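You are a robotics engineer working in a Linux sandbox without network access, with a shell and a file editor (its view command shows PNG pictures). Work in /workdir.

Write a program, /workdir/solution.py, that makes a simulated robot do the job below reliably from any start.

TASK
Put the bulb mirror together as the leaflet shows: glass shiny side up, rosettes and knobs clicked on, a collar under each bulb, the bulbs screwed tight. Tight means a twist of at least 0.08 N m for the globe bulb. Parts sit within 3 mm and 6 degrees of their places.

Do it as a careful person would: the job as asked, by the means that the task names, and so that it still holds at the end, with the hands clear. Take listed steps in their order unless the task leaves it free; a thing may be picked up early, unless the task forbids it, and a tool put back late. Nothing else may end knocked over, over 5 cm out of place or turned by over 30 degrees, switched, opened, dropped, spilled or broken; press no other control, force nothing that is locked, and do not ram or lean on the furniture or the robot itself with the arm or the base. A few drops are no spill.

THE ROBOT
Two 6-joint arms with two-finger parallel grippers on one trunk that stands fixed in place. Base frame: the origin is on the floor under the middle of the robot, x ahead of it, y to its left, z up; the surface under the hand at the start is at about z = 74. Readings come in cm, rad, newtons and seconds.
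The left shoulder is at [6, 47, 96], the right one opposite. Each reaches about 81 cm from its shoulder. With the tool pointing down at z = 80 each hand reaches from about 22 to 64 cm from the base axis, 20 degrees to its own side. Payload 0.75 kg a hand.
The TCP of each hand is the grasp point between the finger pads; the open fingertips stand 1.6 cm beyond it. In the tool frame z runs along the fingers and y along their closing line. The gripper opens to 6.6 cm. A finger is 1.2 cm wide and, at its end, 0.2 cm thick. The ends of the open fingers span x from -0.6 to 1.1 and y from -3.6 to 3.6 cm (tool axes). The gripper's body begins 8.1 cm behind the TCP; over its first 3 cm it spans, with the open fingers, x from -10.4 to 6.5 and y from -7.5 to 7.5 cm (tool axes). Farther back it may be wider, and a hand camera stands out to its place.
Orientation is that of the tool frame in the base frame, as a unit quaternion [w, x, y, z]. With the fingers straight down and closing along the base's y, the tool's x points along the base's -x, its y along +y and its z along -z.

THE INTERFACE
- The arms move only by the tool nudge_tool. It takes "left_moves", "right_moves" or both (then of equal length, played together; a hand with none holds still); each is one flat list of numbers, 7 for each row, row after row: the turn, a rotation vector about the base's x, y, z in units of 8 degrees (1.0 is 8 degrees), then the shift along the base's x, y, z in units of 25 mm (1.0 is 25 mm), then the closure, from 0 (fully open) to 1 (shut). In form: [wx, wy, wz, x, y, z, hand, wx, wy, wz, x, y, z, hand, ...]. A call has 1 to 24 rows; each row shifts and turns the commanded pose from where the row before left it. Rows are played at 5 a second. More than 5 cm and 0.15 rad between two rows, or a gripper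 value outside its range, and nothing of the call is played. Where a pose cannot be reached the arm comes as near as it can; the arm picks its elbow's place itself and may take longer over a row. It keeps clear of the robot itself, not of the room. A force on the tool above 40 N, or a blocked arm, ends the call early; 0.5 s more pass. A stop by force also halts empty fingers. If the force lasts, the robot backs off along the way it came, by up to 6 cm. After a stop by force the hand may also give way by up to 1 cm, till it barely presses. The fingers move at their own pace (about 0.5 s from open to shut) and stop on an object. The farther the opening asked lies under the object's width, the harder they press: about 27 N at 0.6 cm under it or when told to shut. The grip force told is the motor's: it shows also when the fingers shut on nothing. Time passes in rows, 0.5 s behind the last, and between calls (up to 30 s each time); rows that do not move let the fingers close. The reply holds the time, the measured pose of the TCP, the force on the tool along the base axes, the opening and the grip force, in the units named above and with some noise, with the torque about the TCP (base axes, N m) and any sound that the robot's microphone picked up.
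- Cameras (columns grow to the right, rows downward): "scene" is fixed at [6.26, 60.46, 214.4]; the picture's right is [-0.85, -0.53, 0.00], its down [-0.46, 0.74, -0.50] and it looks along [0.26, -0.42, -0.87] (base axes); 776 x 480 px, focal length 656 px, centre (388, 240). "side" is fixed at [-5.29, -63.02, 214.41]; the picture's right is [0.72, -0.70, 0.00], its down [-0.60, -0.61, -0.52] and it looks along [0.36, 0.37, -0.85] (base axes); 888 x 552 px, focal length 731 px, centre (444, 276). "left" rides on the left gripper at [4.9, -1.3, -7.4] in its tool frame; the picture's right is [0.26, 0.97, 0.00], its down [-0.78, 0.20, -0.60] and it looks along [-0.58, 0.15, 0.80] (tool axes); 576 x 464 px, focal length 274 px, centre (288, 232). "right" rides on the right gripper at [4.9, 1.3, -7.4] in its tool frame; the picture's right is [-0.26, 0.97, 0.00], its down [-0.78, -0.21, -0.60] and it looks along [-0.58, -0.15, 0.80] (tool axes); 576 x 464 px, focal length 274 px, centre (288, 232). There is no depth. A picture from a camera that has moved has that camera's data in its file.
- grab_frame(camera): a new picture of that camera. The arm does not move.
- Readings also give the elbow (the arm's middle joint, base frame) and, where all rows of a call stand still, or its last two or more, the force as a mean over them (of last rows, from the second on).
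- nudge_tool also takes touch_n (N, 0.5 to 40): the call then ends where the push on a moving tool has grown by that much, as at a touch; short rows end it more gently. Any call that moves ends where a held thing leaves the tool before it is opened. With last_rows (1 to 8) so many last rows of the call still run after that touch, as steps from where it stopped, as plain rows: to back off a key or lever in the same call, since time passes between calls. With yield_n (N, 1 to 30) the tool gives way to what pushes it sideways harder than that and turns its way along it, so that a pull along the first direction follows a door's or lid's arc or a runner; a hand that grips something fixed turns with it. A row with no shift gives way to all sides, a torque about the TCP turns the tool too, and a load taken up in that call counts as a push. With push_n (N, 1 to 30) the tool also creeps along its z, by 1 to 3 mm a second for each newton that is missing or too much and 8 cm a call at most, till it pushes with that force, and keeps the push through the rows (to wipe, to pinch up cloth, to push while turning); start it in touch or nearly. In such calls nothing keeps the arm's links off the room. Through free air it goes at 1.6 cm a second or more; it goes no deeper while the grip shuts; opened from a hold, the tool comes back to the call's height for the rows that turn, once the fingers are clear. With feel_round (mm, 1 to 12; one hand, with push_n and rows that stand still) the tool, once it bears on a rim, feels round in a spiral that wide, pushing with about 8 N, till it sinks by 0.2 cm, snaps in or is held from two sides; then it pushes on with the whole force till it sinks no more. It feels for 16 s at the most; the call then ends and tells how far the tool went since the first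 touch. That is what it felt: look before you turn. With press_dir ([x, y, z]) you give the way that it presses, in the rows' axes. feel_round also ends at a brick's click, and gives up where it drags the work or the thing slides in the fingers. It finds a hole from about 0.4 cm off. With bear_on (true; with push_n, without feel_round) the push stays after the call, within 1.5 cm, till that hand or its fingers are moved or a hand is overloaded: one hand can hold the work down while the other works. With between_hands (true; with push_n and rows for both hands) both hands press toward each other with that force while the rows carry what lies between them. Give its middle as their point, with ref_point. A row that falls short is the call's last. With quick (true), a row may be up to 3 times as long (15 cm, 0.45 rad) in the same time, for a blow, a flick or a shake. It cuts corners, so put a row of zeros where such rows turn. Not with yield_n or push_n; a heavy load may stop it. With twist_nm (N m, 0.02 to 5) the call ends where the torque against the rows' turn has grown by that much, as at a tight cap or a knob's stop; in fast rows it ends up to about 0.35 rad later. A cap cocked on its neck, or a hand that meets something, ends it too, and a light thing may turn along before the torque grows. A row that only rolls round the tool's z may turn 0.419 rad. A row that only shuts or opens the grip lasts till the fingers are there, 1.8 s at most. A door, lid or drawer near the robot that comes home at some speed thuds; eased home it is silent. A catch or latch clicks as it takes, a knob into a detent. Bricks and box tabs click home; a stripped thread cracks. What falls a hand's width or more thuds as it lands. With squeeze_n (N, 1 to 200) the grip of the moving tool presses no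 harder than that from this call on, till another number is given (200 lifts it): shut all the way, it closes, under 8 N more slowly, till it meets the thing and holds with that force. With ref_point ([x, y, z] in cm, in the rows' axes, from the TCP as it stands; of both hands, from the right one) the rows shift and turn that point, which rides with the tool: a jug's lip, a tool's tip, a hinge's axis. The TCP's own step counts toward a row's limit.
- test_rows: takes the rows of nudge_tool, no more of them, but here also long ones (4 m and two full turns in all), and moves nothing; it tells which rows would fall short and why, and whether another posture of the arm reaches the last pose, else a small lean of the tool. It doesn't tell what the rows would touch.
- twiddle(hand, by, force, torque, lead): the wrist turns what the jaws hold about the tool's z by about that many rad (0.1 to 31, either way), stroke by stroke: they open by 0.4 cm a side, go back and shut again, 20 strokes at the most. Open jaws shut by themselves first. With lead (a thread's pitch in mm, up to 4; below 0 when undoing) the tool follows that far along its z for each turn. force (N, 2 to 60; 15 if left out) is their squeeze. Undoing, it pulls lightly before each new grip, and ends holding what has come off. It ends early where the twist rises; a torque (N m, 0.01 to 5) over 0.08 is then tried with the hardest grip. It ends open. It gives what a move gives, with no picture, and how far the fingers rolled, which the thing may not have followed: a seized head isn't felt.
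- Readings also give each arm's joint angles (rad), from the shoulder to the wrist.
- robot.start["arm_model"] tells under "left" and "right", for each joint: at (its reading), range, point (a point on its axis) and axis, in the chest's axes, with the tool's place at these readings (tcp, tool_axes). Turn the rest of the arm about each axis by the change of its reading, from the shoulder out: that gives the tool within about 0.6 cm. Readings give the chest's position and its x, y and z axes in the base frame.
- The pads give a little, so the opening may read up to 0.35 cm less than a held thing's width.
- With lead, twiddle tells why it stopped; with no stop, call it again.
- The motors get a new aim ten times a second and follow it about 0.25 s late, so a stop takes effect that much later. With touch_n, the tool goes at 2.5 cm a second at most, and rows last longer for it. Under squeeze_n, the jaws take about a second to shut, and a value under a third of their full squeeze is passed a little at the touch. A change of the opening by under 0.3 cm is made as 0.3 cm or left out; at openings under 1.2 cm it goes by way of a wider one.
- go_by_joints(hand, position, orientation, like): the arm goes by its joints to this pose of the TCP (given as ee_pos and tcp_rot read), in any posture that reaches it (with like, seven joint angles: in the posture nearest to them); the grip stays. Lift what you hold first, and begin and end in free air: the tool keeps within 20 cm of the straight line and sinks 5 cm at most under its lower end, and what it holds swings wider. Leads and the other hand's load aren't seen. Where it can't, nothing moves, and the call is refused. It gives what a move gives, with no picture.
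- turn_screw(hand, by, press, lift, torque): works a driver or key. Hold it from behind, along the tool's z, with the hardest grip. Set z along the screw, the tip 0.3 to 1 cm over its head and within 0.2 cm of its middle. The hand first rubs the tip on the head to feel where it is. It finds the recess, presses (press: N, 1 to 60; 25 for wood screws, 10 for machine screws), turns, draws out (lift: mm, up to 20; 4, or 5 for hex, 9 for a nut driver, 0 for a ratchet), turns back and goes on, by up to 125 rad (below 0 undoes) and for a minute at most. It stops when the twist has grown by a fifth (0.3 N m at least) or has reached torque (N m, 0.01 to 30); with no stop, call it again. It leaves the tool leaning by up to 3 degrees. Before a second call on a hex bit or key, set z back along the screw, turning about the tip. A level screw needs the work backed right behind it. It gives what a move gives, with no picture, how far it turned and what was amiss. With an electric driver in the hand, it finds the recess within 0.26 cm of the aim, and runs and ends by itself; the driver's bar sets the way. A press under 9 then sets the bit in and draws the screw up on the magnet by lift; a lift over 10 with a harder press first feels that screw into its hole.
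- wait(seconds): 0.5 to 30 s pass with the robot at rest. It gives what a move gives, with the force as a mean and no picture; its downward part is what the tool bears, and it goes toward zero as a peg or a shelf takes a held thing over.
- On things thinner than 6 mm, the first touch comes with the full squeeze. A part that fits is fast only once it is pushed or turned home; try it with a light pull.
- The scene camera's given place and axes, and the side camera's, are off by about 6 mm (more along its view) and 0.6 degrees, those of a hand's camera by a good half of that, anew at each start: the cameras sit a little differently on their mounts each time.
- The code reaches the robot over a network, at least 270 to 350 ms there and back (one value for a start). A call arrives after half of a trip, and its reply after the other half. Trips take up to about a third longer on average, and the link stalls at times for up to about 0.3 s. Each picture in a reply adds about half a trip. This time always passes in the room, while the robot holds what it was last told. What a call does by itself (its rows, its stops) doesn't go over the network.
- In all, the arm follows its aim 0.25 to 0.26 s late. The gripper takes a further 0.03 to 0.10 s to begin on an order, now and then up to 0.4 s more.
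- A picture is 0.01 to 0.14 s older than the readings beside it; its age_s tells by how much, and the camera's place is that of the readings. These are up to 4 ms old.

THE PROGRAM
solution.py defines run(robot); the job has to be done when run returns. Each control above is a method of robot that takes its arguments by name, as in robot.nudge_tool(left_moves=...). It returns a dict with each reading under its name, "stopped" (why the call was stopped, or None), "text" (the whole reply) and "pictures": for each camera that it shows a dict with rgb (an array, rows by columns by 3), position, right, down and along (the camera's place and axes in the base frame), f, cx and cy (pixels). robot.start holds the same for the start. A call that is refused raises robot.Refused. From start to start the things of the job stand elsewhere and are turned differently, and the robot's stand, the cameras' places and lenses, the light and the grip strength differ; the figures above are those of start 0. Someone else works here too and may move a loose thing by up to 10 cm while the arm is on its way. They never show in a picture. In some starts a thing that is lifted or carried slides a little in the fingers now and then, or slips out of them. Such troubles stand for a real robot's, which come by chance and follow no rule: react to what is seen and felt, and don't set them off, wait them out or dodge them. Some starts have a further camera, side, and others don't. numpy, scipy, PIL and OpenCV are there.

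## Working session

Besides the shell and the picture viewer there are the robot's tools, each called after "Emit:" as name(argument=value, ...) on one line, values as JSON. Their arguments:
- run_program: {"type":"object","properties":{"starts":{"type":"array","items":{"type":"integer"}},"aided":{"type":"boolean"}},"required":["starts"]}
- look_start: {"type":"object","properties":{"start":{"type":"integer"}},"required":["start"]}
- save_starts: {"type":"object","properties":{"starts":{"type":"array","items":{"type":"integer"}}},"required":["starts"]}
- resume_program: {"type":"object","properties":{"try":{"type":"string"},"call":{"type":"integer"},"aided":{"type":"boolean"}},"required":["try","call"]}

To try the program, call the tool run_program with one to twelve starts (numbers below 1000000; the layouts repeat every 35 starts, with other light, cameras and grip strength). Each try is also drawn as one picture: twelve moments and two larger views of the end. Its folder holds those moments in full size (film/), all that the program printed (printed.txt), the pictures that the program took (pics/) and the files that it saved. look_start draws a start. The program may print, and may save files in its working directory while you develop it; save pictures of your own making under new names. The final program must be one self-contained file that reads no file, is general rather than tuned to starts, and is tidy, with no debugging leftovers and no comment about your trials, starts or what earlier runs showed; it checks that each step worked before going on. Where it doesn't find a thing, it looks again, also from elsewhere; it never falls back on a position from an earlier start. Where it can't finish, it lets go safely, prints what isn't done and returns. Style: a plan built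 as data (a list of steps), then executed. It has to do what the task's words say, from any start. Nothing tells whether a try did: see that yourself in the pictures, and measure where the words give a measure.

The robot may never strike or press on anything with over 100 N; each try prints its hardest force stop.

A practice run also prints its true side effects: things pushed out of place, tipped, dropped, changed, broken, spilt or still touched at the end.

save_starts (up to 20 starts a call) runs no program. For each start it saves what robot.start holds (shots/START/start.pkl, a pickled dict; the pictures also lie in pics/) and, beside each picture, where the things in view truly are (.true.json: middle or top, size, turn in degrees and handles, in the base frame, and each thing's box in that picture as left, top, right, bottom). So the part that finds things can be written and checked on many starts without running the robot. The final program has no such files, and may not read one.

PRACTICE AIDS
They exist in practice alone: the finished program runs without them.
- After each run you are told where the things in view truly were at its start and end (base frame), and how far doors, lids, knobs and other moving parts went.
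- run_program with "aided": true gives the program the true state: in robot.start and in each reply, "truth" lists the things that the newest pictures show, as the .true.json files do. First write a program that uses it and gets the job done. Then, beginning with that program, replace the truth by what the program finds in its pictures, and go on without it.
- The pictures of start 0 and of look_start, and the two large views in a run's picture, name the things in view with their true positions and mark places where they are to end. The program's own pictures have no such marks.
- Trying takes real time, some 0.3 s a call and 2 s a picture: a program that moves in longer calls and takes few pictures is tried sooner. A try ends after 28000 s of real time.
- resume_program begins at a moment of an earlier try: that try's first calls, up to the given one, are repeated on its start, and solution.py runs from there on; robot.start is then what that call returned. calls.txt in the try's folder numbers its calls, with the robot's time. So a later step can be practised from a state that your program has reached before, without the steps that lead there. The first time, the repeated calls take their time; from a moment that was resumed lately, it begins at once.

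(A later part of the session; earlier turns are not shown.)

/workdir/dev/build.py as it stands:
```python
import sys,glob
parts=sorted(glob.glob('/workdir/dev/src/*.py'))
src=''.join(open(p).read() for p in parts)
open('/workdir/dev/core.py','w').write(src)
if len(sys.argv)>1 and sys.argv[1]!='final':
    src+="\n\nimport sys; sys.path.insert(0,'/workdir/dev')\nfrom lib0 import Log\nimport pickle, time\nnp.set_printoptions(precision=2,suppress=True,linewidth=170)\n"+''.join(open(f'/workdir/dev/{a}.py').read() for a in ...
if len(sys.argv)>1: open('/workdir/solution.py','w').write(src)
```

```bash
cd /workdir/dev; cat src/g_hands.py src/h_parts.py src/j_plan.py
```

```text
# ---------------------------------------------------------------- moving about and looking

PARK = np.array([25, 55, 105])
CALIBRATION_LOOKS = [(-10, 2, 102, 0, 0, 0), (-10, 4, 92, 0, -10, 0), (-10, 10, 92, -50, 10, 0),
                     (-6, 16, 90, -70, 20, 0), (8, 12, 90, -30, 10, -90), (-12, -2, 88, -30, 15, 80)]
LEFT_LOOKS = [(-9, 32, 24, -10, 0, 0), (-9, 30, 22, -70, 0, 0), (5, 32, 32, 0, 0, 0), (5, 30, 28, -60, 0, 0),
              (-10, 38, 26, 40, 0, 0)]
RIGHT_LOOKS = [(-8, -33, 26, 0, 0, 0), (-8, -31, 24, 60, 0, 0), (6, -44, 28, -35, 0, 0), (6, -33, 28, 45, 0, 0),
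               (20, -36, 28, -10, 5, 0), (20, -33, 28, 30, 10, 0), (16, -36, 26, 15, 30, 130), (10, -42, 27, 0, 20, -120)]
FRAME_LOOKS = [(-5, 6, 28, -20, 0, 0), (4, 8, 26, -70, 5, 0), (-5, -6, 28, 20, 0, 0), (4, -8, 26, 70, 5, 0)]
RIM_LOOKS = [(-17, 20, 26, -60, 0, 0), (-5, 50, 30, 20, 0, 0), (20, 32, 30, -10, 10, 0),
             (-17, -20, 26, 60, 0, 0), (-8, -52, 30, -30, 0, 0), (26, -40, 28, 0, 20, 0)]


class Hands:
    """Both arms, with what they know of the table."""

    def __init__(self, robot):
        self.robot = robot
        self.arms = self.left, self.right = Arm(robot, "left"), Arm(robot, "right")
        self.eyes = Eyes(robot, {arm.name: arm for arm in self.arms})
        self.table = Table(self.eyes)

    def travel(self, arm, q, speed=26.0):
        if q is None:
            raise Trouble(f"the {arm.name} arm cannot get there")
        if arm.astray and arm.pose.p[2] > 84:
            arm.jump(arm.joints)
        load = arm.load.solids if arm.load else []
        arm.follow(plan_way(arm, q, self.table.ground(), load)[1:], speed)

    def park(self, arm):
        place = PARK * (1, arm.side, 1)
        if norm(arm.pose.p - place) > 5:
            self.travel(arm, arm.solve(Pose(place, tool_axes(0))))

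    def go(self, arm, q):
        """Takes one arm through free air to a posture, with the other one out of the way."""
        self.park(self.left if arm is self.right else self.right)
        self.travel(arm, q)

    def look(self, arm):
        return self.eyes.look(arm, lambda view: self.table.landmarks(view, [arm.load.seen_from(view.tool)] if arm.load else []))

    def look_round(self, looks):
        """Pictures of places (u, v) of the frame's axes, each from a distance, an azimuth, a lean and a roll."""
        views = []
        for u, v, distance, *angles in looks:
            arm = self.left if v > 0 else self.right
            q = plan_look(arm, self.table.ground(), self.eyes.frame((u, v, 75.5)), distance, *np.array(angles) * DEG)
            if q is not None:
                arm.closure = arm.closure if arm.load else 0
                self.go(arm, q)
                views.append(self.look(arm))
        return views

    def calibrate_cameras(self):
        for arm in self.arms:
            for azimuth in (0, 25, -20):
                arm.jump(arm.solve(Pose((48, 56 * arm.side, 108), tool_axes(azimuth * DEG * arm.side, 55 * DEG))))
                views = []
                for width in (3.4, OPENING):
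                    arm.grip(width)
                    views.append((self.eyes.grab(arm.name), arm.width))
                if self.eyes.calibrate_mount(arm, views):
                    break

    def calibrate_arms(self):
        """Finds the frame, then learns each arm's errors from pictures of it."""
        for place in find_frame(self.eyes.grab("scene")):
            self.eyes.state[:3] = place
            if self.look_from(self.left, *CALIBRATION_LOOKS[0]).registered:
                break
        for arm in self.arms:
            views = [self.look_from(arm, *look) for look in CALIBRATION_LOOKS[arm is self.left:]]
            arm.jump(arm.solve(Pose(PARK * (1, arm.side, 1), tool_axes(0))))
            if sum(view.registered for view in views) < 3:
                raise Trouble(f"the {arm.name} hand does not see the frame")
        self.table.assume_floor()

    def look_from(self, arm, u, v, z, azimuth, lean, roll):
        """A picture with the tool at a place over the frame, or as near to it as the arm comes with ease."""
        place = self.eyes.frame((u, v * arm.side, z))
        R = tool_axes(azimuth * DEG * arm.side, lean * DEG, -roll * DEG * arm.side)
        inward = unit((arm.shoulder - place) * (1, 1, 0))
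        postures = (arm.solve(Pose(place + inward * back, R)) for back in range(40))
        arm.jump(next(q for q in postures if q is not None and q[2] > .6))
        return self.look(arm)

    def map_table(self):
        """Finds the glass and the loose parts, and maps what stays put."""
        left, right = self.look_round(LEFT_LOOKS), self.look_round(RIGHT_LOOKS)
        frame, table = self.eyes.frame, self.table
        self.spot_glass(left)
        found = self.spot(left, (ROSETTE, WHITE_KNOB, ORANGE_KNOB), 1) + self.spot(right, (COLLAR, BULB, STAND), -1)
        covers = [solid for part in found for solid in part.solids] + table.solids()
        table.floor = map_floor(left + right, frame, covers + [frame(solid) for solid in FRAME_SOLIDS])
        table.loose = [table.at_rest(part) for part in found]

    def spot_glass(self, views):
        middle = self.eyes.frame.p[:2]
        guesses = find_glass(views, middle + (-22, 10), middle + (34, 58), GLASS_RACK_Z + GLASS_THICK)
        pose, share = fit_glass(views, guesses, (.4, .4, .15, .003, .003, .03))
        self.table.glass = pose if share > .5 else None
        self.table.rack = self.table.glass and Pose(pose.p * (1, 1, 0), pose.R)

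    def spot(self, views, kinds, side):
        """The loose parts of these kinds in pictures of one side of the table (1 or -1), or of all of it (0)."""
        frame = self.eyes.frame
        covers = [solid for part in self.table.mounted() for solid in part.solids]
        views = [view.without(covers + [frame(solid) for solid in SOCKET_SOLIDS + sum(SEAT_SOLIDS, [])], 1) for view in views]
        low, high = frame.p[:2] + (-24, 17 if side > 0 else -62), frame.p[:2] + (35, -17 if side < 0 else 58)
        floors = (MAT_Z - .15,) if side else (MAT_Z - .15, PLATE_Z, WALL_Z)
        parts = [part for kind in kinds for part in find_parts(views, kind, low, high, floors)]
        return distinct([part for part in parts if part.match > .55 and part.kind is not STAND]) \
            + [part for part in parts if part.kind is STAND]

    def search(self, kind, wanted):
        """Looks again for the parts of a kind, ever more widely, till so many are found."""
        table, views = self.table, []
        side = -1 if kind in (COLLAR, BULB) else 1
        near, far = (LEFT_LOOKS, RIGHT_LOOKS)[::side]
        for looks, region in ((near, side), (FRAME_LOOKS, 0), (RIM_LOOKS + far, 0)):
            views += self.look_round(looks)
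            others = [part for part in table.loose if part.kind is not kind]
            found = [part for part in distinct(self.spot(views, [kind], region) + [part for part in others if part.kind is not STAND])
                     if part.kind is kind]
            table.loose = others + [table.at_rest(part) for part in found]
            if len(found) >= wanted:
                break


# ---------------------------------------------------------------- picking and placing

ALL_SLOTS = ROSETTE_SLOTS + COLLAR_SLOTS + BULB_SLOTS + KNOB_SLOTS
TURNS_TO_TIGHT = 3.0


class Fitter(Hands):
    """Takes the loose parts to their slots."""

    def missing(self, kind):
        return sum(slot.kind is kind and slot not in self.table.placed for slot in ALL_SLOTS)

    def fit(self, slot):
        """Brings a part to its slot, by way of other places where one hand cannot do it."""
        table = self.table
        for _ in range(7):
            hop = plan_hop(table, self.arms, [part for part in table.loose if part.kind is slot.kind], slot)
            if hop is None:
                raise Trouble(f"no {slot.kind.name} is within reach")
            if self.pick(hop):
                self.put(hop)
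            if slot in table.placed:
                return
        raise Trouble(f"the {slot.kind.name} does not get to its place")

    def recover(self, slot):
        """Frees the hands, then looks again for the kind of part that was being handled."""
        for arm in self.arms:
            if arm.load and arm.width > .8:
                raise Trouble("still holding")
            arm.load = None
            if arm.pose.p[2] < 88:
                arm.grip(min(OPENING, arm.width + 1.2), 200)
                arm.move(arm.pose.shifted(UP * 5), speed=6)
            arm.grip(OPENING, 200)
        if slot:
            self.search(slot.kind, self.missing(slot.kind))

    def way_in(self, arm, pose, opening, ground):
        """The direction from which the hand comes to a pose: partly along its fingers, where there is room."""
        slanted = unit(UP - pose.R[:, 2])
        costs = efforts(arm, stacked([pose.shifted(slanted * out) for out in (0, 1, 2, 3.5, 5, 7)]), ground, opening)
        return slanted if costs[1:].max() <= costs[0] + 1 else UP

    def pick(self, hop):
        """Takes up a part. If it lies otherwise than was thought, notes that instead and returns False."""
        arm, part, grip, table = hop.arm, hop.part, hop.grip, self.table
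        hold = Pose(R=rot_z(hop.spin)) @ grip.pose
        way = self.way_in(arm, part.pose @ hold, grip.opening, table.ground(without=part))
        arm.closure = 1 - grip.opening / OPENING
        self.go(arm, arm.solve((part.pose @ hold).shifted(way * 6.5)))
        seen = self.find_again(self.look(arm), part)
        table.loose[table.loose.index(part)] = seen
        if norm(seen.centre - part.centre) > .7 or angle_between(seen.axis, part.axis) > 12 * DEG:
            return False
        pose = Pose(seen.pose.p, swing(part.axis, seen.axis) @ part.pose.R) @ hold
        arm.move(pose.shifted(way * 1.5), speed=10)
        arm.move(pose, speed=4)
        arm.aim(TIP, pose(TIP), within=.14, tries=2)
        arm.grip(0, 20 if part.kind.shade != "white" or part.kind is WHITE_KNOB else 15)
        if not -.8 < arm.width - grip.width < .35:
            raise Trouble(f"the fingers did not close on the {part.kind.name}")
        table.loose.remove(seen)
        if part.kind is BULB and abs(part.pose.p[2] - MAT_Z) < .4 and part.axis[2] > .9:
            table.loose.append(Part(STAND, Pose((*seen.pose.p[:2], MAT_Z))))
        arm.load = between_fingers(seen.seen_from(arm.pose.inverse()), grip)
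        arm.move(arm.pose.shifted(UP * 3.2), speed=6, loaded=True)
        self.check_load(arm, grip)
        return True

    def find_again(self, view, part):
        """A part as a picture from close by shows it."""
        upright = part.axis[2] > .999
        spread = np.diag(np.array([.3, .3, .1 if upright else .2, *[.02 if upright else .1] * 3]) ** 2)
        seen = fit_part([view], part, spread=spread, wobble=.02, reaches=(.6, .4, .3, .2, .12, .08))
        if seen.match < .5:
            raise Trouble(f"the {part.kind.name} is no longer where it was")
        return part_at(part.kind, seen.centre) if upright else seen

    def check_load(self, arm, grip):
        """Sees how the part really sits in the fingers."""
        if arm.width < grip.width - 1:
            raise Trouble(f"the {arm.load.kind.name} has slipped out")
        view = copy.copy(self.look(arm))
        view.hidden = np.zeros_like(view.hidden)
        seen = fit_load(view, arm.load, grip)
        if seen.match < .45:
            raise Trouble(f"the {seen.kind.name} cannot be made out in the fingers")
        arm.load = seen

    def put(self, hop):
        """Sets the held part down at a site, and into its slot if it has one."""
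        arm, site, grip, table = hop.arm, hop.site, hop.grip, self.table
        slot, kind = site.slot, arm.load.kind
        poses = site.pose @ spun(arm.load.pose.inverse())
        costs = efforts(arm, poses, table.ground(), grip.opening)
        if not np.isfinite(costs.min()):
            raise Trouble(f"the {kind.name} cannot be set down as it is held")
        pose = poses[costs.argmin()]
        clear = slot.top - slot.home if slot else 0

        def over(height):
            goal = slot.pose(self.eyes.frame) if slot else site.pose
            R = swing(pose.R @ arm.load.axis, goal.R[:, 2]) @ pose.R
            return pose_with(arm.load.pose.p, goal.p + UP * (clear + height), R)

        self.go(arm, arm.solve(over(2.6)))
        self.check_load(arm, grip)
        arm.move(over(.9), speed=6)
        if slot:
            self.check_load(arm, grip)
            arm.move(over(.4), speed=3)
            self.set_in(arm, slot)
        else:
            arm.move(over(-.15), speed=3, loaded=True)
        part = arm.load.seen_from(arm.pose)
        self.let_go(arm, grip.opening)
        if slot is hop.goal:
            table.placed[slot] = slot.home
        else:
            table.loose.append(Part(kind, slot.pose(self.eyes.frame)) if slot else table.at_rest(part))

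    def set_in(self, arm, slot):
        """Lowers the part onto its pin or into its hole, feeling for that if need be, and takes it home."""
        point, place = arm.load.pose.p, slot.pose(self.eyes.frame).p * (1, 1, 0)
        snaps = slot.kind not in (COLLAR, BULB)
        arm.heard = ""

        def height():
            return arm.pose(point)[2]

        arm.aim(point, place + UP * (slot.top + .35))
        arm.creep(point, place + UP * (slot.top - .9), speed=2, loaded=True)
        self.eyes.doubt_frame(.05)
        if height() > slot.top - .3:
            arm.feel(4, 10 if snaps else 4)
            self.eyes.doubt_frame(.15)
        if height() > slot.top - .3 and not arm.heard:
            raise Trouble(f"the {slot.kind.name} does not go into its place")
        if height() > slot.home + .25:
            arm.creep(point, arm.pose(point) * (1, 1, 0) + UP * (slot.home - .35), loaded=True)
        for _ in range(5 if snaps else 1):
            if arm.heard if snaps else height() < slot.home + .2:
                break
            arm.lean_on(point, -UP * 4)
        if not arm.heard and height() > slot.home + (.2 if snaps else .8 if slot.kind is COLLAR else .4):
            raise Trouble(f"the {slot.kind.name} does not go home")

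    def let_go(self, arm, opening):
        arm.relax()
        arm.grip(opening, 200)
        part, arm.load = arm.load and arm.load.seen_from(arm.pose), None
        way = self.way_in(arm, arm.pose, opening, self.table.ground(without=part))
        arm.move(arm.pose.shifted(way * 5), speed=8)

    def tighten(self, slot):
        """Turns a bulb clockwise, stroke by stroke, till the fingers slip on it."""
        table = self.table
        strokes = plan_strokes(table, self.arms, slot)
        if strokes is None:
            raise Trouble("no hand can turn the bulb")
        arm, grip, spins = strokes
        turned, twists = 0.0, []

        def at(spin):
            z = max(TIGHT_Z, slot.home - THREAD_PITCH * turned / (2 * np.pi))
            return Pose(self.eyes.frame((*slot.at, z)), rot_z(spin)) @ grip.pose

        arm.closure = 1 - grip.opening / OPENING
        self.go(arm, arm.solve(at(spins[-1]).shifted(UP * 5.5)))
        self.look(arm)
        arm.move(at(spins[-1]), speed=7)
        while turned < (TURNS_TO_TIGHT + 1.2) * 2 * np.pi:
            arm.aim(GLOBE_PAD, at(spins[-1])(GLOBE_PAD), within=.17, tries=1)
            arm.grip(0, 10)
            if arm.width < grip.width - 1:
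                raise Trouble("the bulb is not in its socket")
            turned += spins[-1] - spins[0]
            arm.move(*map(at, spins[-2::-1]), speed=25, loaded=True)
            twists.append(arm.twist)
            arm.grip(grip.opening, 200)
            if len(twists) > 2 and min(twists[-2:]) > np.median(twists[:-2]) + .11:
                break
            arm.move(*map(at, spins[1:]), speed=25)
        self.eyes.doubt_frame(.1)
        table.placed[slot] = TIGHT_Z
        self.let_go(arm, grip.opening)


def between_fingers(part, grip):
    """A part in the tool's frame, as the closed fingers centre and align it."""
    axis = part.axis if part.kind is BULB and grip.width > 2 else part.axis * (1, 0, 1)
    return part_at(part.kind, part.centre * (1, 0, 1), axis)


def fit_load(view, load, grip):
    """How a picture of the hand's own camera shows a part in its fingers."""
    free = .15 if load.kind is BULB and grip.width > 2 else .03
    spread = np.kron(np.eye(2), view.tool.R) * np.array([.25, .04, .25, free, .15, free])
    fits = []
    for turn, slide in ((0, 0), (.4, 0), (-.4, 0), (0, .5), (.8, 0), (-.8, 0), (.4, .5), (-.4, .5)):
        guess = part_at(load.kind, load.centre + UP * slide, rot_y(turn) @ load.axis).seen_from(view.tool)
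        seen = fit_part([view], guess, spread=spread @ spread.T, wobble=.01, reaches=(.45, .3, .2, .12, .08, .06))
        seen = seen.seen_from(view.tool.inverse())
        fits.append((seen.match - .3 * angle_between(seen.axis, load.axis) - .1 * norm(seen.centre - load.centre), seen))
        if seen.match > .7 and len(fits) == 1:
            break
    return max(fits, key=lambda fit: fit[0])[1]


# ---------------------------------------------------------------- the plan

@dataclass
class Step:
    name: str
    action: object
    slot: Slot = None


def build_plan():
    """The leaflet's steps in order; far places come first, so that the hands never reach over a bulb."""
    def steps(verb, action, slots):
        return [Step(f"{verb} the {slot.kind.name} at {slot.at}", action, slot) for slot in slots]

    plan = [Step("calibrate the cameras", Assembler.calibrate_cameras), Step("find the frame", Assembler.calibrate_arms),
            Step("map the table", Assembler.map_table), Step("lay the glass", Assembler.lay_glass),
            Step("seat the glass", Assembler.seat_glass)]
    plan += steps("click on", Assembler.fit, ROSETTE_SLOTS) + steps("slip on", Assembler.fit, COLLAR_SLOTS)
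    for slot in BULB_SLOTS:
        plan += steps("set in", Assembler.fit, [slot]) + steps("screw tight", Assembler.tighten, [slot])
    return plan + steps("click on", Assembler.fit, KNOB_SLOTS)


def carry_out(job, step, tries=4):
    """Does one step, sorting things out and trying again after a trouble; tells whether it is done."""
    for attempt in range(tries):
        try:
            if attempt:
                job.recover(step.slot)
            step.action(job, *[step.slot] * bool(step.slot))
            return True
        except (Trouble, job.robot.Refused) as trouble:
            print(f"{step.name}: {trouble}")
    return False


def run(robot):
    job, plan = Assembler(robot), build_plan()
    left = list(itertools.dropwhile(partial(carry_out, job), plan))
    print("Not done: " + "; ".join(step.name for step in left) if left else "The mirror is put together.")
```

```bash
cd /workdir/dev; cat src/i_glass.py; cat h0.py; cat w.py; cat cfg.json
```

```text
# ---------------------------------------------------------------- the glass

GLASS_PITCH, GLASS_OPENING = 45 * DEG, 3.2
FIRST_BITE, USUAL_BITE = 1.6, 1.0
LOWERING_TILTS = np.linspace(GLASS_PITCH, 4 * DEG, 12)


def wedge_opening(bite, swung, tilt):
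    """How far the glass keeps the fingers apart when they reach so far over its edge."""
    gap = GLASS_PITCH - tilt
    return (GLASS_THICK + (bite * np.cos(swung) + .5 * abs(np.sin(swung))) * np.sin(gap)) / np.cos(gap)


def edge_grip(hinge, swung, roll, bite, tilt, opening=None):
    """The tool's pose on the near edge of the glass, which is tilted up about its far edge at hinge.

    The fingers point down at GLASS_PITCH, one under the edge and one on top, so that they lever the glass up as they shut.
    """
    edge = rot_y(tilt) @ (-2 * GLASS_HALF, 0, 0)
    middle = edge + rot_y(GLASS_PITCH)[:, 2] * (opening or wedge_opening(bite, swung, tilt)) / 2
    return hinge @ pose_with(TIP - (0, 0, bite), middle, rot_y(GLASS_PITCH) @ tool_axes(swung, np.pi / 2, roll))


def raising_poses(glass, swung, roll):
    """From above the near edge, under it, and up till the glass hangs free."""
    grip = partial(edge_grip, glass @ Pose((GLASS_HALF, 0, -GLASS_THICK / 2)), swung, roll, FIRST_BITE)
    before, under = (grip(0, GLASS_OPENING).shifted(-glass.R[:, 0] * back) for back in (2.2, .1))
    tilting = [grip(tilt) for tilt in np.linspace(0, GLASS_PITCH, 12)]
    return [before.shifted(UP * 7), before, under, *tilting, tilting[-1].shifted(UP * 5.5)]


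def lowering_poses(frame, swung, roll, bite=USUAL_BITE):
    """The far edge comes down short of the far walls and slides up to them while the glass is lowered."""
    def grip(tilt, opening=None):
        short = np.interp(tilt / DEG, (10, 22, 45), (-.05, .35, .45))
        return edge_grip(frame @ Pose((GLASS_U + GLASS_HALF - short, 0, SEAT_Z)), swung, roll, bite, tilt, opening)
    tilting = [grip(tilt) for tilt in LOWERING_TILTS]
    return [tilting[0].shifted(UP * 3.7), *tilting, grip(LOWERING_TILTS[-1], GLASS_OPENING)]


def chain(arm, poses, q):
    """Joint angles along straight ways through these poses, or None."""
    path = [q]
    for start, end in zip(poses, poses[1:]):
        piece = arm.line(start, end, path[-1])
        if piece is None:
            return None
        path += piece


def plan_glass(arm, table):
    """How far the hand is swung and rolled on the glass, and its postures before raising and before lowering it."""
    ground = Ground(table.floor, [solid for part in table.loose for solid in part.solids]
                    + [table.eyes.frame(solid) for solid in FRAME_SOLIDS])
    best = (np.inf, None)
    for swung, roll in itertools.product(np.arange(-40, 11, 10) * DEG, (np.pi / 2, -np.pi / 2)):
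        stages = raising_poses(table.glass, swung, roll), lowering_poses(table.eyes.frame, swung, roll)
        crowded = crowding(stacked(stages[0][1:3]), ground, GLASS_OPENING).max() + 2 * (swung / (30 * DEG)) ** 2
        for paths in itertools.product(*([chain(arm, poses, q) for q in arm.postures(poses[0])] for poses in stages)):
            if all(path is not None for path in paths):
                path = np.vstack(paths)
                cost = crowded + abs(np.diff(path, axis=0)).sum() \
                    + 5 * max(0, .3 - abs(path[:, 4]).min()) + 4 * ramp(path[:, 2].min() - ELBOW_CRANK, .6, .1) ** 2
                best = min(best, (cost, (swung, roll, paths[0][0], paths[1][0])), key=lambda entry: entry[0])
    return best[1]


class Assembler(Fitter):
    """Adds the handling of the glass."""

    def lay_glass(self):
        arm, table = self.left, self.table
        views = self.look_round(LEFT_LOOKS[2:4])
        pose, share = fit_glass(views, [table.glass], (.3, .3, .05, .003, .003, .02)) if table.glass else (None, 0)
        if share < .5:
            raise Trouble("the glass is not where it was")
        table.glass = pose
        plan = plan_glass(arm, table)
        if plan is None:
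            raise Trouble("the glass is out of reach")
        swung, roll, over_rack, over_frame = plan
        self.park(self.right)
        arm.grip(GLASS_OPENING, 200)
        arm.jump(over_rack)
        pose, share = fit_glass([self.look(arm)], [table.glass], (.2, .2, .03, .002, .002, .01))
        if share < .35:
            raise Trouble("the glass is not where it was")
        self.raise_glass(arm, raising_poses(table.glass, swung, roll))
        arm.sweep(over_frame, speed=12)
        self.lower_glass(arm, swung, roll)

    def raise_glass(self, arm, poses):
        arm.move(poses[1], speed=8)
        arm.move(poses[2], speed=3)
        arm.closure = 1
        arm.move(poses[3], speed=1, squeeze_n=12)
        arm.grip(0, 12)
        arm.move(*poses[4:-1], speed=5, loaded=True)
        arm.grip(0, 200)
        if not .1 < arm.width < .9:
            raise Trouble("the fingers did not catch the glass")
        arm.move(poses[-1], speed=5)
        self.table.glass = None

    def lower_glass(self, arm, swung, roll):
        """Half way down, the opening of the fingers tells how deep the glass sits in them."""
        frame = self.eyes.frame
        above, *poses = lowering_poses(frame, swung, roll)
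        arm.move(above, poses[0].shifted(UP * 1.6), speed=4)
        arm.aim(TIP, poses[0](TIP) + UP * 1.2, within=.12)
        arm.move(poses[0], speed=2, loaded=True)
        arm.grip(0, 7)
        arm.move(*poses[1:3], speed=4)
        arm.move(*poses[3:7], speed=4)
        bites = np.array([.3, 2.0])
        bite = np.interp(arm.width + .03, wedge_opening(bites, swung, LOWERING_TILTS[6]), bites)
        above, *poses = lowering_poses(frame, swung, roll, bite)
        arm.move(*poses[7:-1], speed=4, loaded=True)
        arm.closure = 1 - GLASS_OPENING / OPENING
        arm.move(poses[-1], speed=1.5, squeeze_n=200, loaded=True)
        self.table.glass = frame @ GLASS_HOME
        self.eyes.doubt_frame(.15)
        low = arm.pose.shifted(UP * (PLATE_Z + .2 - arm.pose(finger_points(arm.width))[:, 2].min()))
        arm.move(low, speed=2)
        arm.move(low.shifted(-frame.R[:, 0] * 2.5), speed=2)
        arm.move(arm.pose.shifted(UP * 12), speed=12)
        arm.jump(arm.solve(Pose(PARK, tool_axes(0))))

    def seat_glass(self):
        """Looks whether the glass lies down between its walls, and pushes in any edge that does not."""
        for _ in range(5):
            views = self.look_round(FRAME_LOOKS)
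            home = self.eyes.frame @ GLASS_HOME
            guesses = [home.shifted((x, y, z)) for x, y, z in ((0, 0, 0), (.4, 0, .2), (-.4, 0, .2), (0, .4, .2), (0, -.4, .2))]
            self.table.glass, share = fit_glass(views, guesses, (.4, .4, .25, .02, .02, .03))
            if share < .45:
                raise Trouble("the glass is not on the frame")
            corners = (home.inverse() @ self.table.glass)(np.array(CORNERS) @ np.eye(2, 3) * GLASS_HALF)
            if corners[:, 2].max() < .2 and abs(corners[:, :2]).max() < GLASS_HALF + .3:
                self.table.glass = home
                return
            corner, axis = np.unravel_index(abs(corners[:, :2]).argmax(), (4, 2))
            outward = np.eye(3)[axis] * CORNERS[corner][axis]
            beside = np.eye(3)[1 - axis] * corners[corner, 1 - axis] * .45
            self.push_edge(home(outward * GLASS_HALF + beside), home.R @ outward, abs(corners[corner, axis]) - GLASS_HALF)
        raise Trouble("the glass does not settle into its seats")

    def push_edge(self, edge, outward, excess):
        """With the shut fingers, pushes the edge of the glass in to where it belongs."""
        R = tool_axes(*np.meshgrid(SPINS, np.arange(0, 41, 5) * DEG)).reshape(-1, 3, 3)
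        poses = pose_with(TIP, edge * (1, 1, 0) + UP * (PLATE_Z + .7), R)
        points = poses(finger_points(0))
        reach = np.where(points[..., 2] < WALL_Z + .7, (edge - points) @ outward, -np.inf).max(1)
        ends = poses.shifted((reach - .2)[:, None] * outward)
        starts = ends.shifted(outward * (excess + 1.0))
        costs = np.array([efforts(arm, starts, self.table.ground(), 0) + 3 * reach for arm in self.arms])
        which, best = np.unravel_index(costs.argmin(), costs.shape)
        arm = self.arms[which]
        arm.closure = 1
        self.go(arm, arm.solve(starts[best].shifted(UP * 4)))
        arm.move(starts[best], speed=4)
        arm.move(ends[best], speed=1.5, loaded=True)
        arm.aim(TIP, ends[best](TIP), within=.12, tries=1)
        self.eyes.doubt_frame(.1)
        arm.move(starts[best], starts[best].shifted(UP * 4), speed=5)
        arm.grip(OPENING)
# development harness: logging, checkpoints
import os, traceback, json, glob
START=int(os.getcwd().split('start')[-1].split('_')[0]) if 'start' in os.getcwd() else -1
CFG=json.load(open('/workdir/dev/cfg.json'))
KINDS={k.name:k for k in (BULB,COLLAR,ROSETTE,WHITE_KNOB,ORANGE_KNOB,STAND)}
pp=lambda P: None if P is None else (P.p,P.R)
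up=lambda t: None if t is None else Pose(*t)
def state_of(job):
    T=job.table
    return dict(state=job.eyes.state.copy(),spread=job.eyes.spread.copy(),floor=None if T.floor is None else T.floor.astype(np.float32),loose=[(p.kind.name,pp(p.pose),p.match) for p in T.loose],
      placed={ALL_SLOTS.index(s):z for s,z in T.placed.items()},glass=pp(T.glass),rack=pp(T.rack),arms=[(a.command,a.bias,a.closure,a.astray,a.joints,a.width,a.load and (a.load.kind.name,pp(a.load.pose))) for a in job.arms])
def restore(job,S):
    T=job.table; job.eyes.state=S['state']; job.eyes.spread=S['spread']; T.floor=S['floor']; T.loose=[Part(KINDS[n],up(p),m) for n,p,m in S['loose']]
    T.placed={ALL_SLOTS[i]:z for i,z in S['placed'].items()}; T.glass=up(S['glass']); T.rack=up(S['rack'])
    for a,(c,b,cl,ast,q,w,l) in zip(job.arms,S['arms']):
        a.command,a.bias,a.closure,a.astray,a.joints,a.width=c,b,cl,ast,q,w; a.errors=job.eyes.state[job.eyes.slots[a.name]]; a.load=l and Part(KINDS[l[0]],up(l[1]))
class Rec:
    def __init__(s,robot,start=None,n=0):
        s.r=robot; s.Refused=robot.Refused; s.start=start or robot.start; s.n=n; s.t=0; s.f=open('log.pkl','wb'); s.truth=None
        pickle.dump({k:({c:dict(p) for c,p in v.items()} if k=='pictures' else v) for k,v in s.start.items()},open('start.pkl','wb'))
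    def __getattr__(s,n):
        def f(**k):
            r=getattr(s.r,n)(**k); s.n+=1; s.t=r.get('t',s.t); s.truth=r.get('truth',s.truth); s.last=r
            pickle.dump((s.n,n,k,{a:b for a,b in r.items() if a!='pictures'}),s.f); s.f.flush()
            if r.get('heard','snap')!='snap' or 'out of reach' in r['text']: print('    !!',s.n,r.get('heard',''),[l[:110] for l in r['text'].split('\n') if 'out of reach' in l] or '')
            return r
        return f
def hook(cls,name,after=None,before=None):
    old=getattr(cls,name) if cls else globals()[name]
    def new(*a,**k):
        if before: before(*a,**k)
        r=old(*a,**k)
        if after: after(r,*a,**k)
        return r
    setattr(cls,name,new) if cls else globals().__setitem__(name,new)
G={}
def P(*a,**k): print(*a,**k); sys.stdout.flush()
def lean_in(held): return np.arctan2(-held.axis[0],-held.axis[2])/DEG
def near_truth(part):
    T=[t for t in (G['rb'].truth or []) if part.kind.name in t['name'] and 'frame' not in t['name'] and (part.kind is not BULB or 'globe' in t['name'])]
    c=part.pose((0,0,part.kind.height/2)); F=[t for t in (G['rb'].truth or []) if 'frame' in t['name']]
    if not T or not F: return ''
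    c=c-[*(G['job'].eyes.frame.p[:2]-F[0]['centre'][:2]),0]; t=min(T,key=lambda t:norm(t['centre']-c))
    return ' truth%s t%d'%(np.round((c-t['centre'])*10).astype(int),t['tilt']) if norm(c-t['centre'])<3 else ''
def saw(v,eyes,arm,*a):
    j=G['job']; S=state_of(j); S['floor']=None; S['spread']=S['spread'].astype(np.float32)
    pickle.dump(dict(n=G['rb'].n,tag=G.get('tag'),arm=arm.name,jpg=cv2.imencode('.png',v.rgb)[1],f=v.f,centre=v.centre,pose=pp(v.pose),tool=pp(v.tool),reg=v.registered,S=S,truth=G['rb'].truth),G['vf']); G['vf'].flush()
    G['regs']=G.get('regs','')+'-+'[v.registered]
def install():
    hook(Eyes,'look',saw)
    hook(None,'plan_hop',lambda h,*a: P('  hop',h and '%s %s %s lean %.0f open %.1f -> %s cost %.1f'%(h.arm.name,h.part.centre,h.part.axis if h.part.axis[2]<.999 else '',np.arctan2(-h.grip.pose.R[2,0],-h.grip.pose.R[2,2])/DEG,h.grip.opening,'goal' if h.site.slot is h.goal else h.site.pose.p,h.cost),'@%d'%G['rb'].n))
    hook(None,'plan_strokes',lambda h,*a: P('  strokes',h and (h[0].name,round(np.arctan2(-h[1].pose.R[2,0],-h[1].pose.R[2,2])/DEG),h[2][[0,-1]]/DEG)))
    hook(None,'plan_glass',lambda h,*a: P('  glassplan',h))
    hook(None,'fit_glass',lambda r,*a: P('  glass',(G['job'].eyes.frame.inverse()@r[0]).p,turn_of((G['job'].eyes.frame.inverse()@r[0]).R)/DEG,'%.2f'%r[1],[(t['centre'],t['yaw'],t['tilt']) for t in (G['rb'].truth or []) if 'glass' in t['name'] or 'frame' in t['name']] or ''))
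    hook(Fitter,'find_again',lambda r,j,v,p: P('   again',(r.centre-p.centre)*10,'%.0f'%(angle_between(r.axis,p.axis)/DEG),near_truth(r)))
    hook(None,'fit_load',lambda r,v,l,g: P('   load %.2f'%r.match,r.centre,'lean %.0f y %.0f'%(lean_in(r),np.arcsin(r.axis[1])/DEG),'reg' if v.registered else '',near_truth(r.seen_from(v.tool))))
    def at_slot(tag):
        def f(r,a,*x,**k):
            if G.get('in'): P(' %s%s'%(tag,np.round(((G['job'].eyes.frame.inverse()@a.pose)(a.load.pose.p)-(*G['in'].at,G['in'].home))*10,1)),(str(G['rb'].last['stopped'])[29:60] if tag=='F' else ''),end='')
        return f
    hook(Arm,'creep',at_slot('c')); hook(Arm,'feel',at_slot('F')); hook(Arm,'lean_on',at_slot('L'))
    def inned(r,j,a,slot): G['in']=None; P(' F',G['rb'].last[a.name+'_ft_force'][2],a.heard)
    hook(Fitter,'set_in',inned,lambda j,a,slot: (G.update({'in':slot}),P('   in',end='')))
    hook(Hands,'map_table',lambda r,j: P('  found',{k:[round(p.match,2) for p in j.table.loose if p.kind.name==k] for k in KINDS}))
    hook(Hands,'search',lambda r,j,k,n: P('  search',k.name,n,[(p.centre,round(p.axis[2],2),round(p.match,2)) for p in j.table.loose if p.kind is k]))
    def gripped(r,a,w,sq=None):
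        if G.get('tag','').startswith('screw') and w>1: P(' %.2f'%G.get('tw',0),end='')
    hook(Arm,'grip',gripped,lambda a,*x: G.update(tw=a.twist))
def run(robot):
    C=CFG.get(str(START),CFG.get('*',{})); first=0
    if 'at' in C:
        d='/workdir/runs/'+C['at'][0]; n=C['at'][1]; f=open(d+'/looks.pkl','rb')
        while (L:=pickle.load(f))['n']!=n: pass
        S=L['S']; S['spread']=S['spread'].astype(float); S['floor']=pickle.load(open(sorted(glob.glob(d+'/cp*.pkl'),key=os.path.getmtime)[-1],'rb'))[1]['floor']
        rb=Rec(robot,pickle.load(open(d+'/start.pkl','rb')),n); job=Assembler(rb); restore(job,S)
        G.update(rb=rb,job=job,vf=open('looks.pkl','wb')); install(); return experiment(job)
    if 'resume' in C:
        d='/workdir/runs/'+C['resume'][0]; first=C['resume'][1]; n,S=pickle.load(open(f'{d}/cp{first}.pkl','rb')); rb=Rec(robot,pickle.load(open(d+'/start.pkl','rb')),n)
        job=Assembler(rb); restore(job,S)
    else: rb=Rec(robot); job=Assembler(rb)
    G.update(rb=rb,job=job,vf=open('looks.pkl','wb')); install(); plan=build_plan()
    for i,step in enumerate(plan):
        if i<first or i in C.get('skip',[]): continue
        if i>C.get('last',99): break
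        pickle.dump((rb.n,state_of(job)),open(f'cp{i}.pkl','wb')); G['tag']=step.name; G['in']=None; G['regs']=''; t0=time.process_time()
        P(f'#{i} call {rb.n} t {rb.t:.0f} {step.name}')
        try: ok=carry_out(job,step,C.get('tries',4))
        except Exception: traceback.print_exc(file=sys.stdout); ok=False
        P('  regs',G['regs'],'cpu %.0f'%(time.process_time()-t0),'' if ok else 'FAILED')
        if not ok and not C.get('goon'): break
    pickle.dump((rb.n,state_of(job)),open(f'cp{i if i>C.get("last",99) else i+1}.pkl','wb'))
    P('end call',rb.n,'t',rb.t); rb.grab_frame(camera='scene')
# helpers for harness runs
from vv import *
import core, sys, os
KINDS={k.name:k for k in (BULB,COLLAR,ROSETTE,WHITE_KNOB,ORANGE_KNOB,STAND)}
def rdir(r):
    if os.path.isdir('/workdir/runs/'+r): return '/workdir/runs/'+r
    a,b=r.split('_'); return f'/workdir/runs/{int(a):03d}_start{b}'
def stream(p):
    out=[]
    with open(p,'rb') as f:
        while True:
            try: out.append(pickle.load(f))
            except Exception: return out
def looks(r):
    out=[]
    for L in stream(rdir(r)+'/looks.pkl'):
        p,R=L['pose']; c=L['centre']
        v=View(dict(rgb=cv2.imdecode(L['jpg'],1),f=L['f'],cx=c[0]+.5,cy=c[1]+.5,position=p,right=R[:,0],down=R[:,1],along=R[:,2]))
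        S=L['S']; v.tool=Pose(*L['tool']); fr=S['state']; v.frame=Pose((fr[0],fr[1],0),rot_z(fr[2])); v.tag=L['tag']; v.arm=L['arm']; v.registered=L['reg']; v.n=L['n']; v.S=S; v.truth=L['truth']
        A=S['arms'][L['arm']=='right']; v.opening=A[5]; v.load=A[6] and Part(KINDS[A[6][0]],Pose(*A[6][1]))
        v.hide([v.tool(s) for s in finger_solids(v.opening)]); out.append(v)
    return out
def log(r): return stream(rdir(r)+'/log.pkl')
def label(v):
    im=v.rgb.copy(); cv2.putText(im,'%d %s %s'%(v.n,v.arm[0],'+' if v.registered else '-'),(5,22),0,.7,(255,0,0),2); return im
def calls(r,a,b):
    for n,name,k,rep in log(r):
        if a<=n<=b:
            arms=[x for x in ('left','right') if x+'_moves' in k or k.get('hand')==x]
            s=''
            for x in arms:
                s+=' %s n%d %s w%.2f F%s M%s'%(x[0],len(k.get(x+'_moves',[]))//7,np.array(rep[x+'_ee_pos']),rep[x+'_width'],np.round(rep[x+'_ft_force']),np.array(rep[x+'_moment']))
            print(n,name[:5],'%.1f'%rep.get('t',0),s,{a:b for a,b in k.items() if 'moves' not in a and a not in('position','like','orientation','hand')} or '',rep.get('heard',''),rep['stopped'] or '')
def lsheet(r,ns,cols=3,k=.75,name='a'):
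    sheet(name,[label(v) for v in looks(r) if v.n in ns],cols,k)
class Fake:
    def __init__(s,r): s.start=pickle.load(open(rdir(r)+'/start.pkl','rb'))
def track(r,a,b,name='left',pt=TIP):
    V=looks(r); arm=Arm(Fake(r),name); sl=slice(3,24) if name=='left' else slice(24,45)
    for n,c,k,rep in log(r):
        if a<=n<=b and name+'_moves' in k:
            v=[v for v in V if v.n<n][-1]; arm.errors=v.S['state'][sl]; arm.read(rep); P=v.frame.inverse()@arm.pose
            print(n,'n%d'%(len(k[name+'_moves'])//7),P(pt),'z',P.R[:,2],'w%.2f'%arm.width,'q',arm.joints,'F',np.round(rep[name+'_ft_force']),rep.get('heard',''),[(np.array(t['centre'])-v.frame.p,t['yaw'],t['tilt']) for t in rep.get('truth',[]) if 'glass' in t['name']] if 0 else '')
def overlay(v,part,size=330,half=None):
    pts=outline(v,v.pose,part.solids)[0]
    if len(part.kind.rim): pts=np.vstack([pts,near_rim(v,part)[0]])
    im=crop(v,part.centre,half or part.kind.radius*1.7,[],size,pts=[pts]); cv2.putText(im,'%d %.2f'%(v.n,part.match),(5,22),0,.7,(0,255,0),2); return im
def loads(r,ns=None,name='a',cols=5):
    ims=[]
    for v in looks(r):
        if v.load and (ns is None or v.n in ns):
            v.hidden[:]=False; g=grips_of(v.load.kind)[0]; s=fit_load(v,v.load,g); ims.append(overlay(v,s.seen_from(v.tool)))
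    sheet(name,ims,cols)
def pecks(r,a,b,name,slot):
    V=looks(r); arm=Arm(Fake(r),name); sl=slice(3,24) if name=='left' else slice(24,45)
    v=[v for v in V if v.n<=a][-1]; v.hidden[:]=False; load=fit_load(v,v.load,grips_of(v.load.kind)[0]); arm.errors=v.S['state'][sl]
    for n,c,k,rep in log(r):
        if a<=n<=b and name+'_moves' in k:
            arm.read(rep); P=v.frame.inverse()@arm.pose; d=(P(load.pose.p)-(*slot.at,slot.top))*10; az=heading(P.R[:,0]*-1)
            print(n,'n%d'%(len(k[name+'_moves'])//7),np.round(rot_z(az).T@d,1),'tilt %.1f'%(angle_between(P.R@load.axis,UP)/DEG),np.round(rep[name+'_ft_force']),rep.get('heard',''))
def tensions(r,a,b,name,show=True):
    V=looks(r); arm=Arm(Fake(r),name); v=[v for v in V if v.n<=a][-1]; A=v.S['arms'][name=='right']; cmd=A[0].copy(); q0=A[4]; P=arm.forward(cmd); out=[]
    for n,c,k,rep in log(r):
        if v.n<n<=b and name+'_moves' in k:
            c0=cmd.copy(); rows=np.reshape(k[name+'_moves'],(-1,7))
            for row in rows:
                P=P.moved(np.r_[row[3:6]*2.5,row[:3]*8*DEG])
                for _ in range(3): cmd=cmd+np.linalg.solve(arm.jacobian(cmd),arm.forward(cmd).step_to(P))
            arm.read(rep); out.append((n,len(rows),cmd-c0,arm.joints-q0,cmd-arm.joints-arm.sag(arm.joints),np.array(rep[name+'_ft_force']),arm.joints.copy()))
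            if n>=a and show: print(n,'n%d'%len(rows),'dc',np.round((cmd-c0)*1000,1)[:3],'dq',np.round((arm.joints-q0)*1000,1),'T',np.round(out[-1][4]*1000,1))
            q0=arm.joints.copy()
    return out
def truth_err(v,part):
    T=[t for t in (v.truth or []) if part.kind.name in t['name'] and 'frame' not in t['name'] and (part.kind.name!='bulb' or 'globe' in t['name'])]
    c=part.pose((0,0,part.kind.height/2)); t=min(T,key=lambda t:norm(t['centre']-c)); return (c-t['centre'])*10
{"35":{"resume":["023_start35",15],"tries":1},"*":{"last":4,"tries":1}}
```

```bash
cd /workdir; python3 dev/build.py h0; echo '{"*":{"last":4,"tries":1}}' > dev/cfg.json
```

```text
(no output)
```

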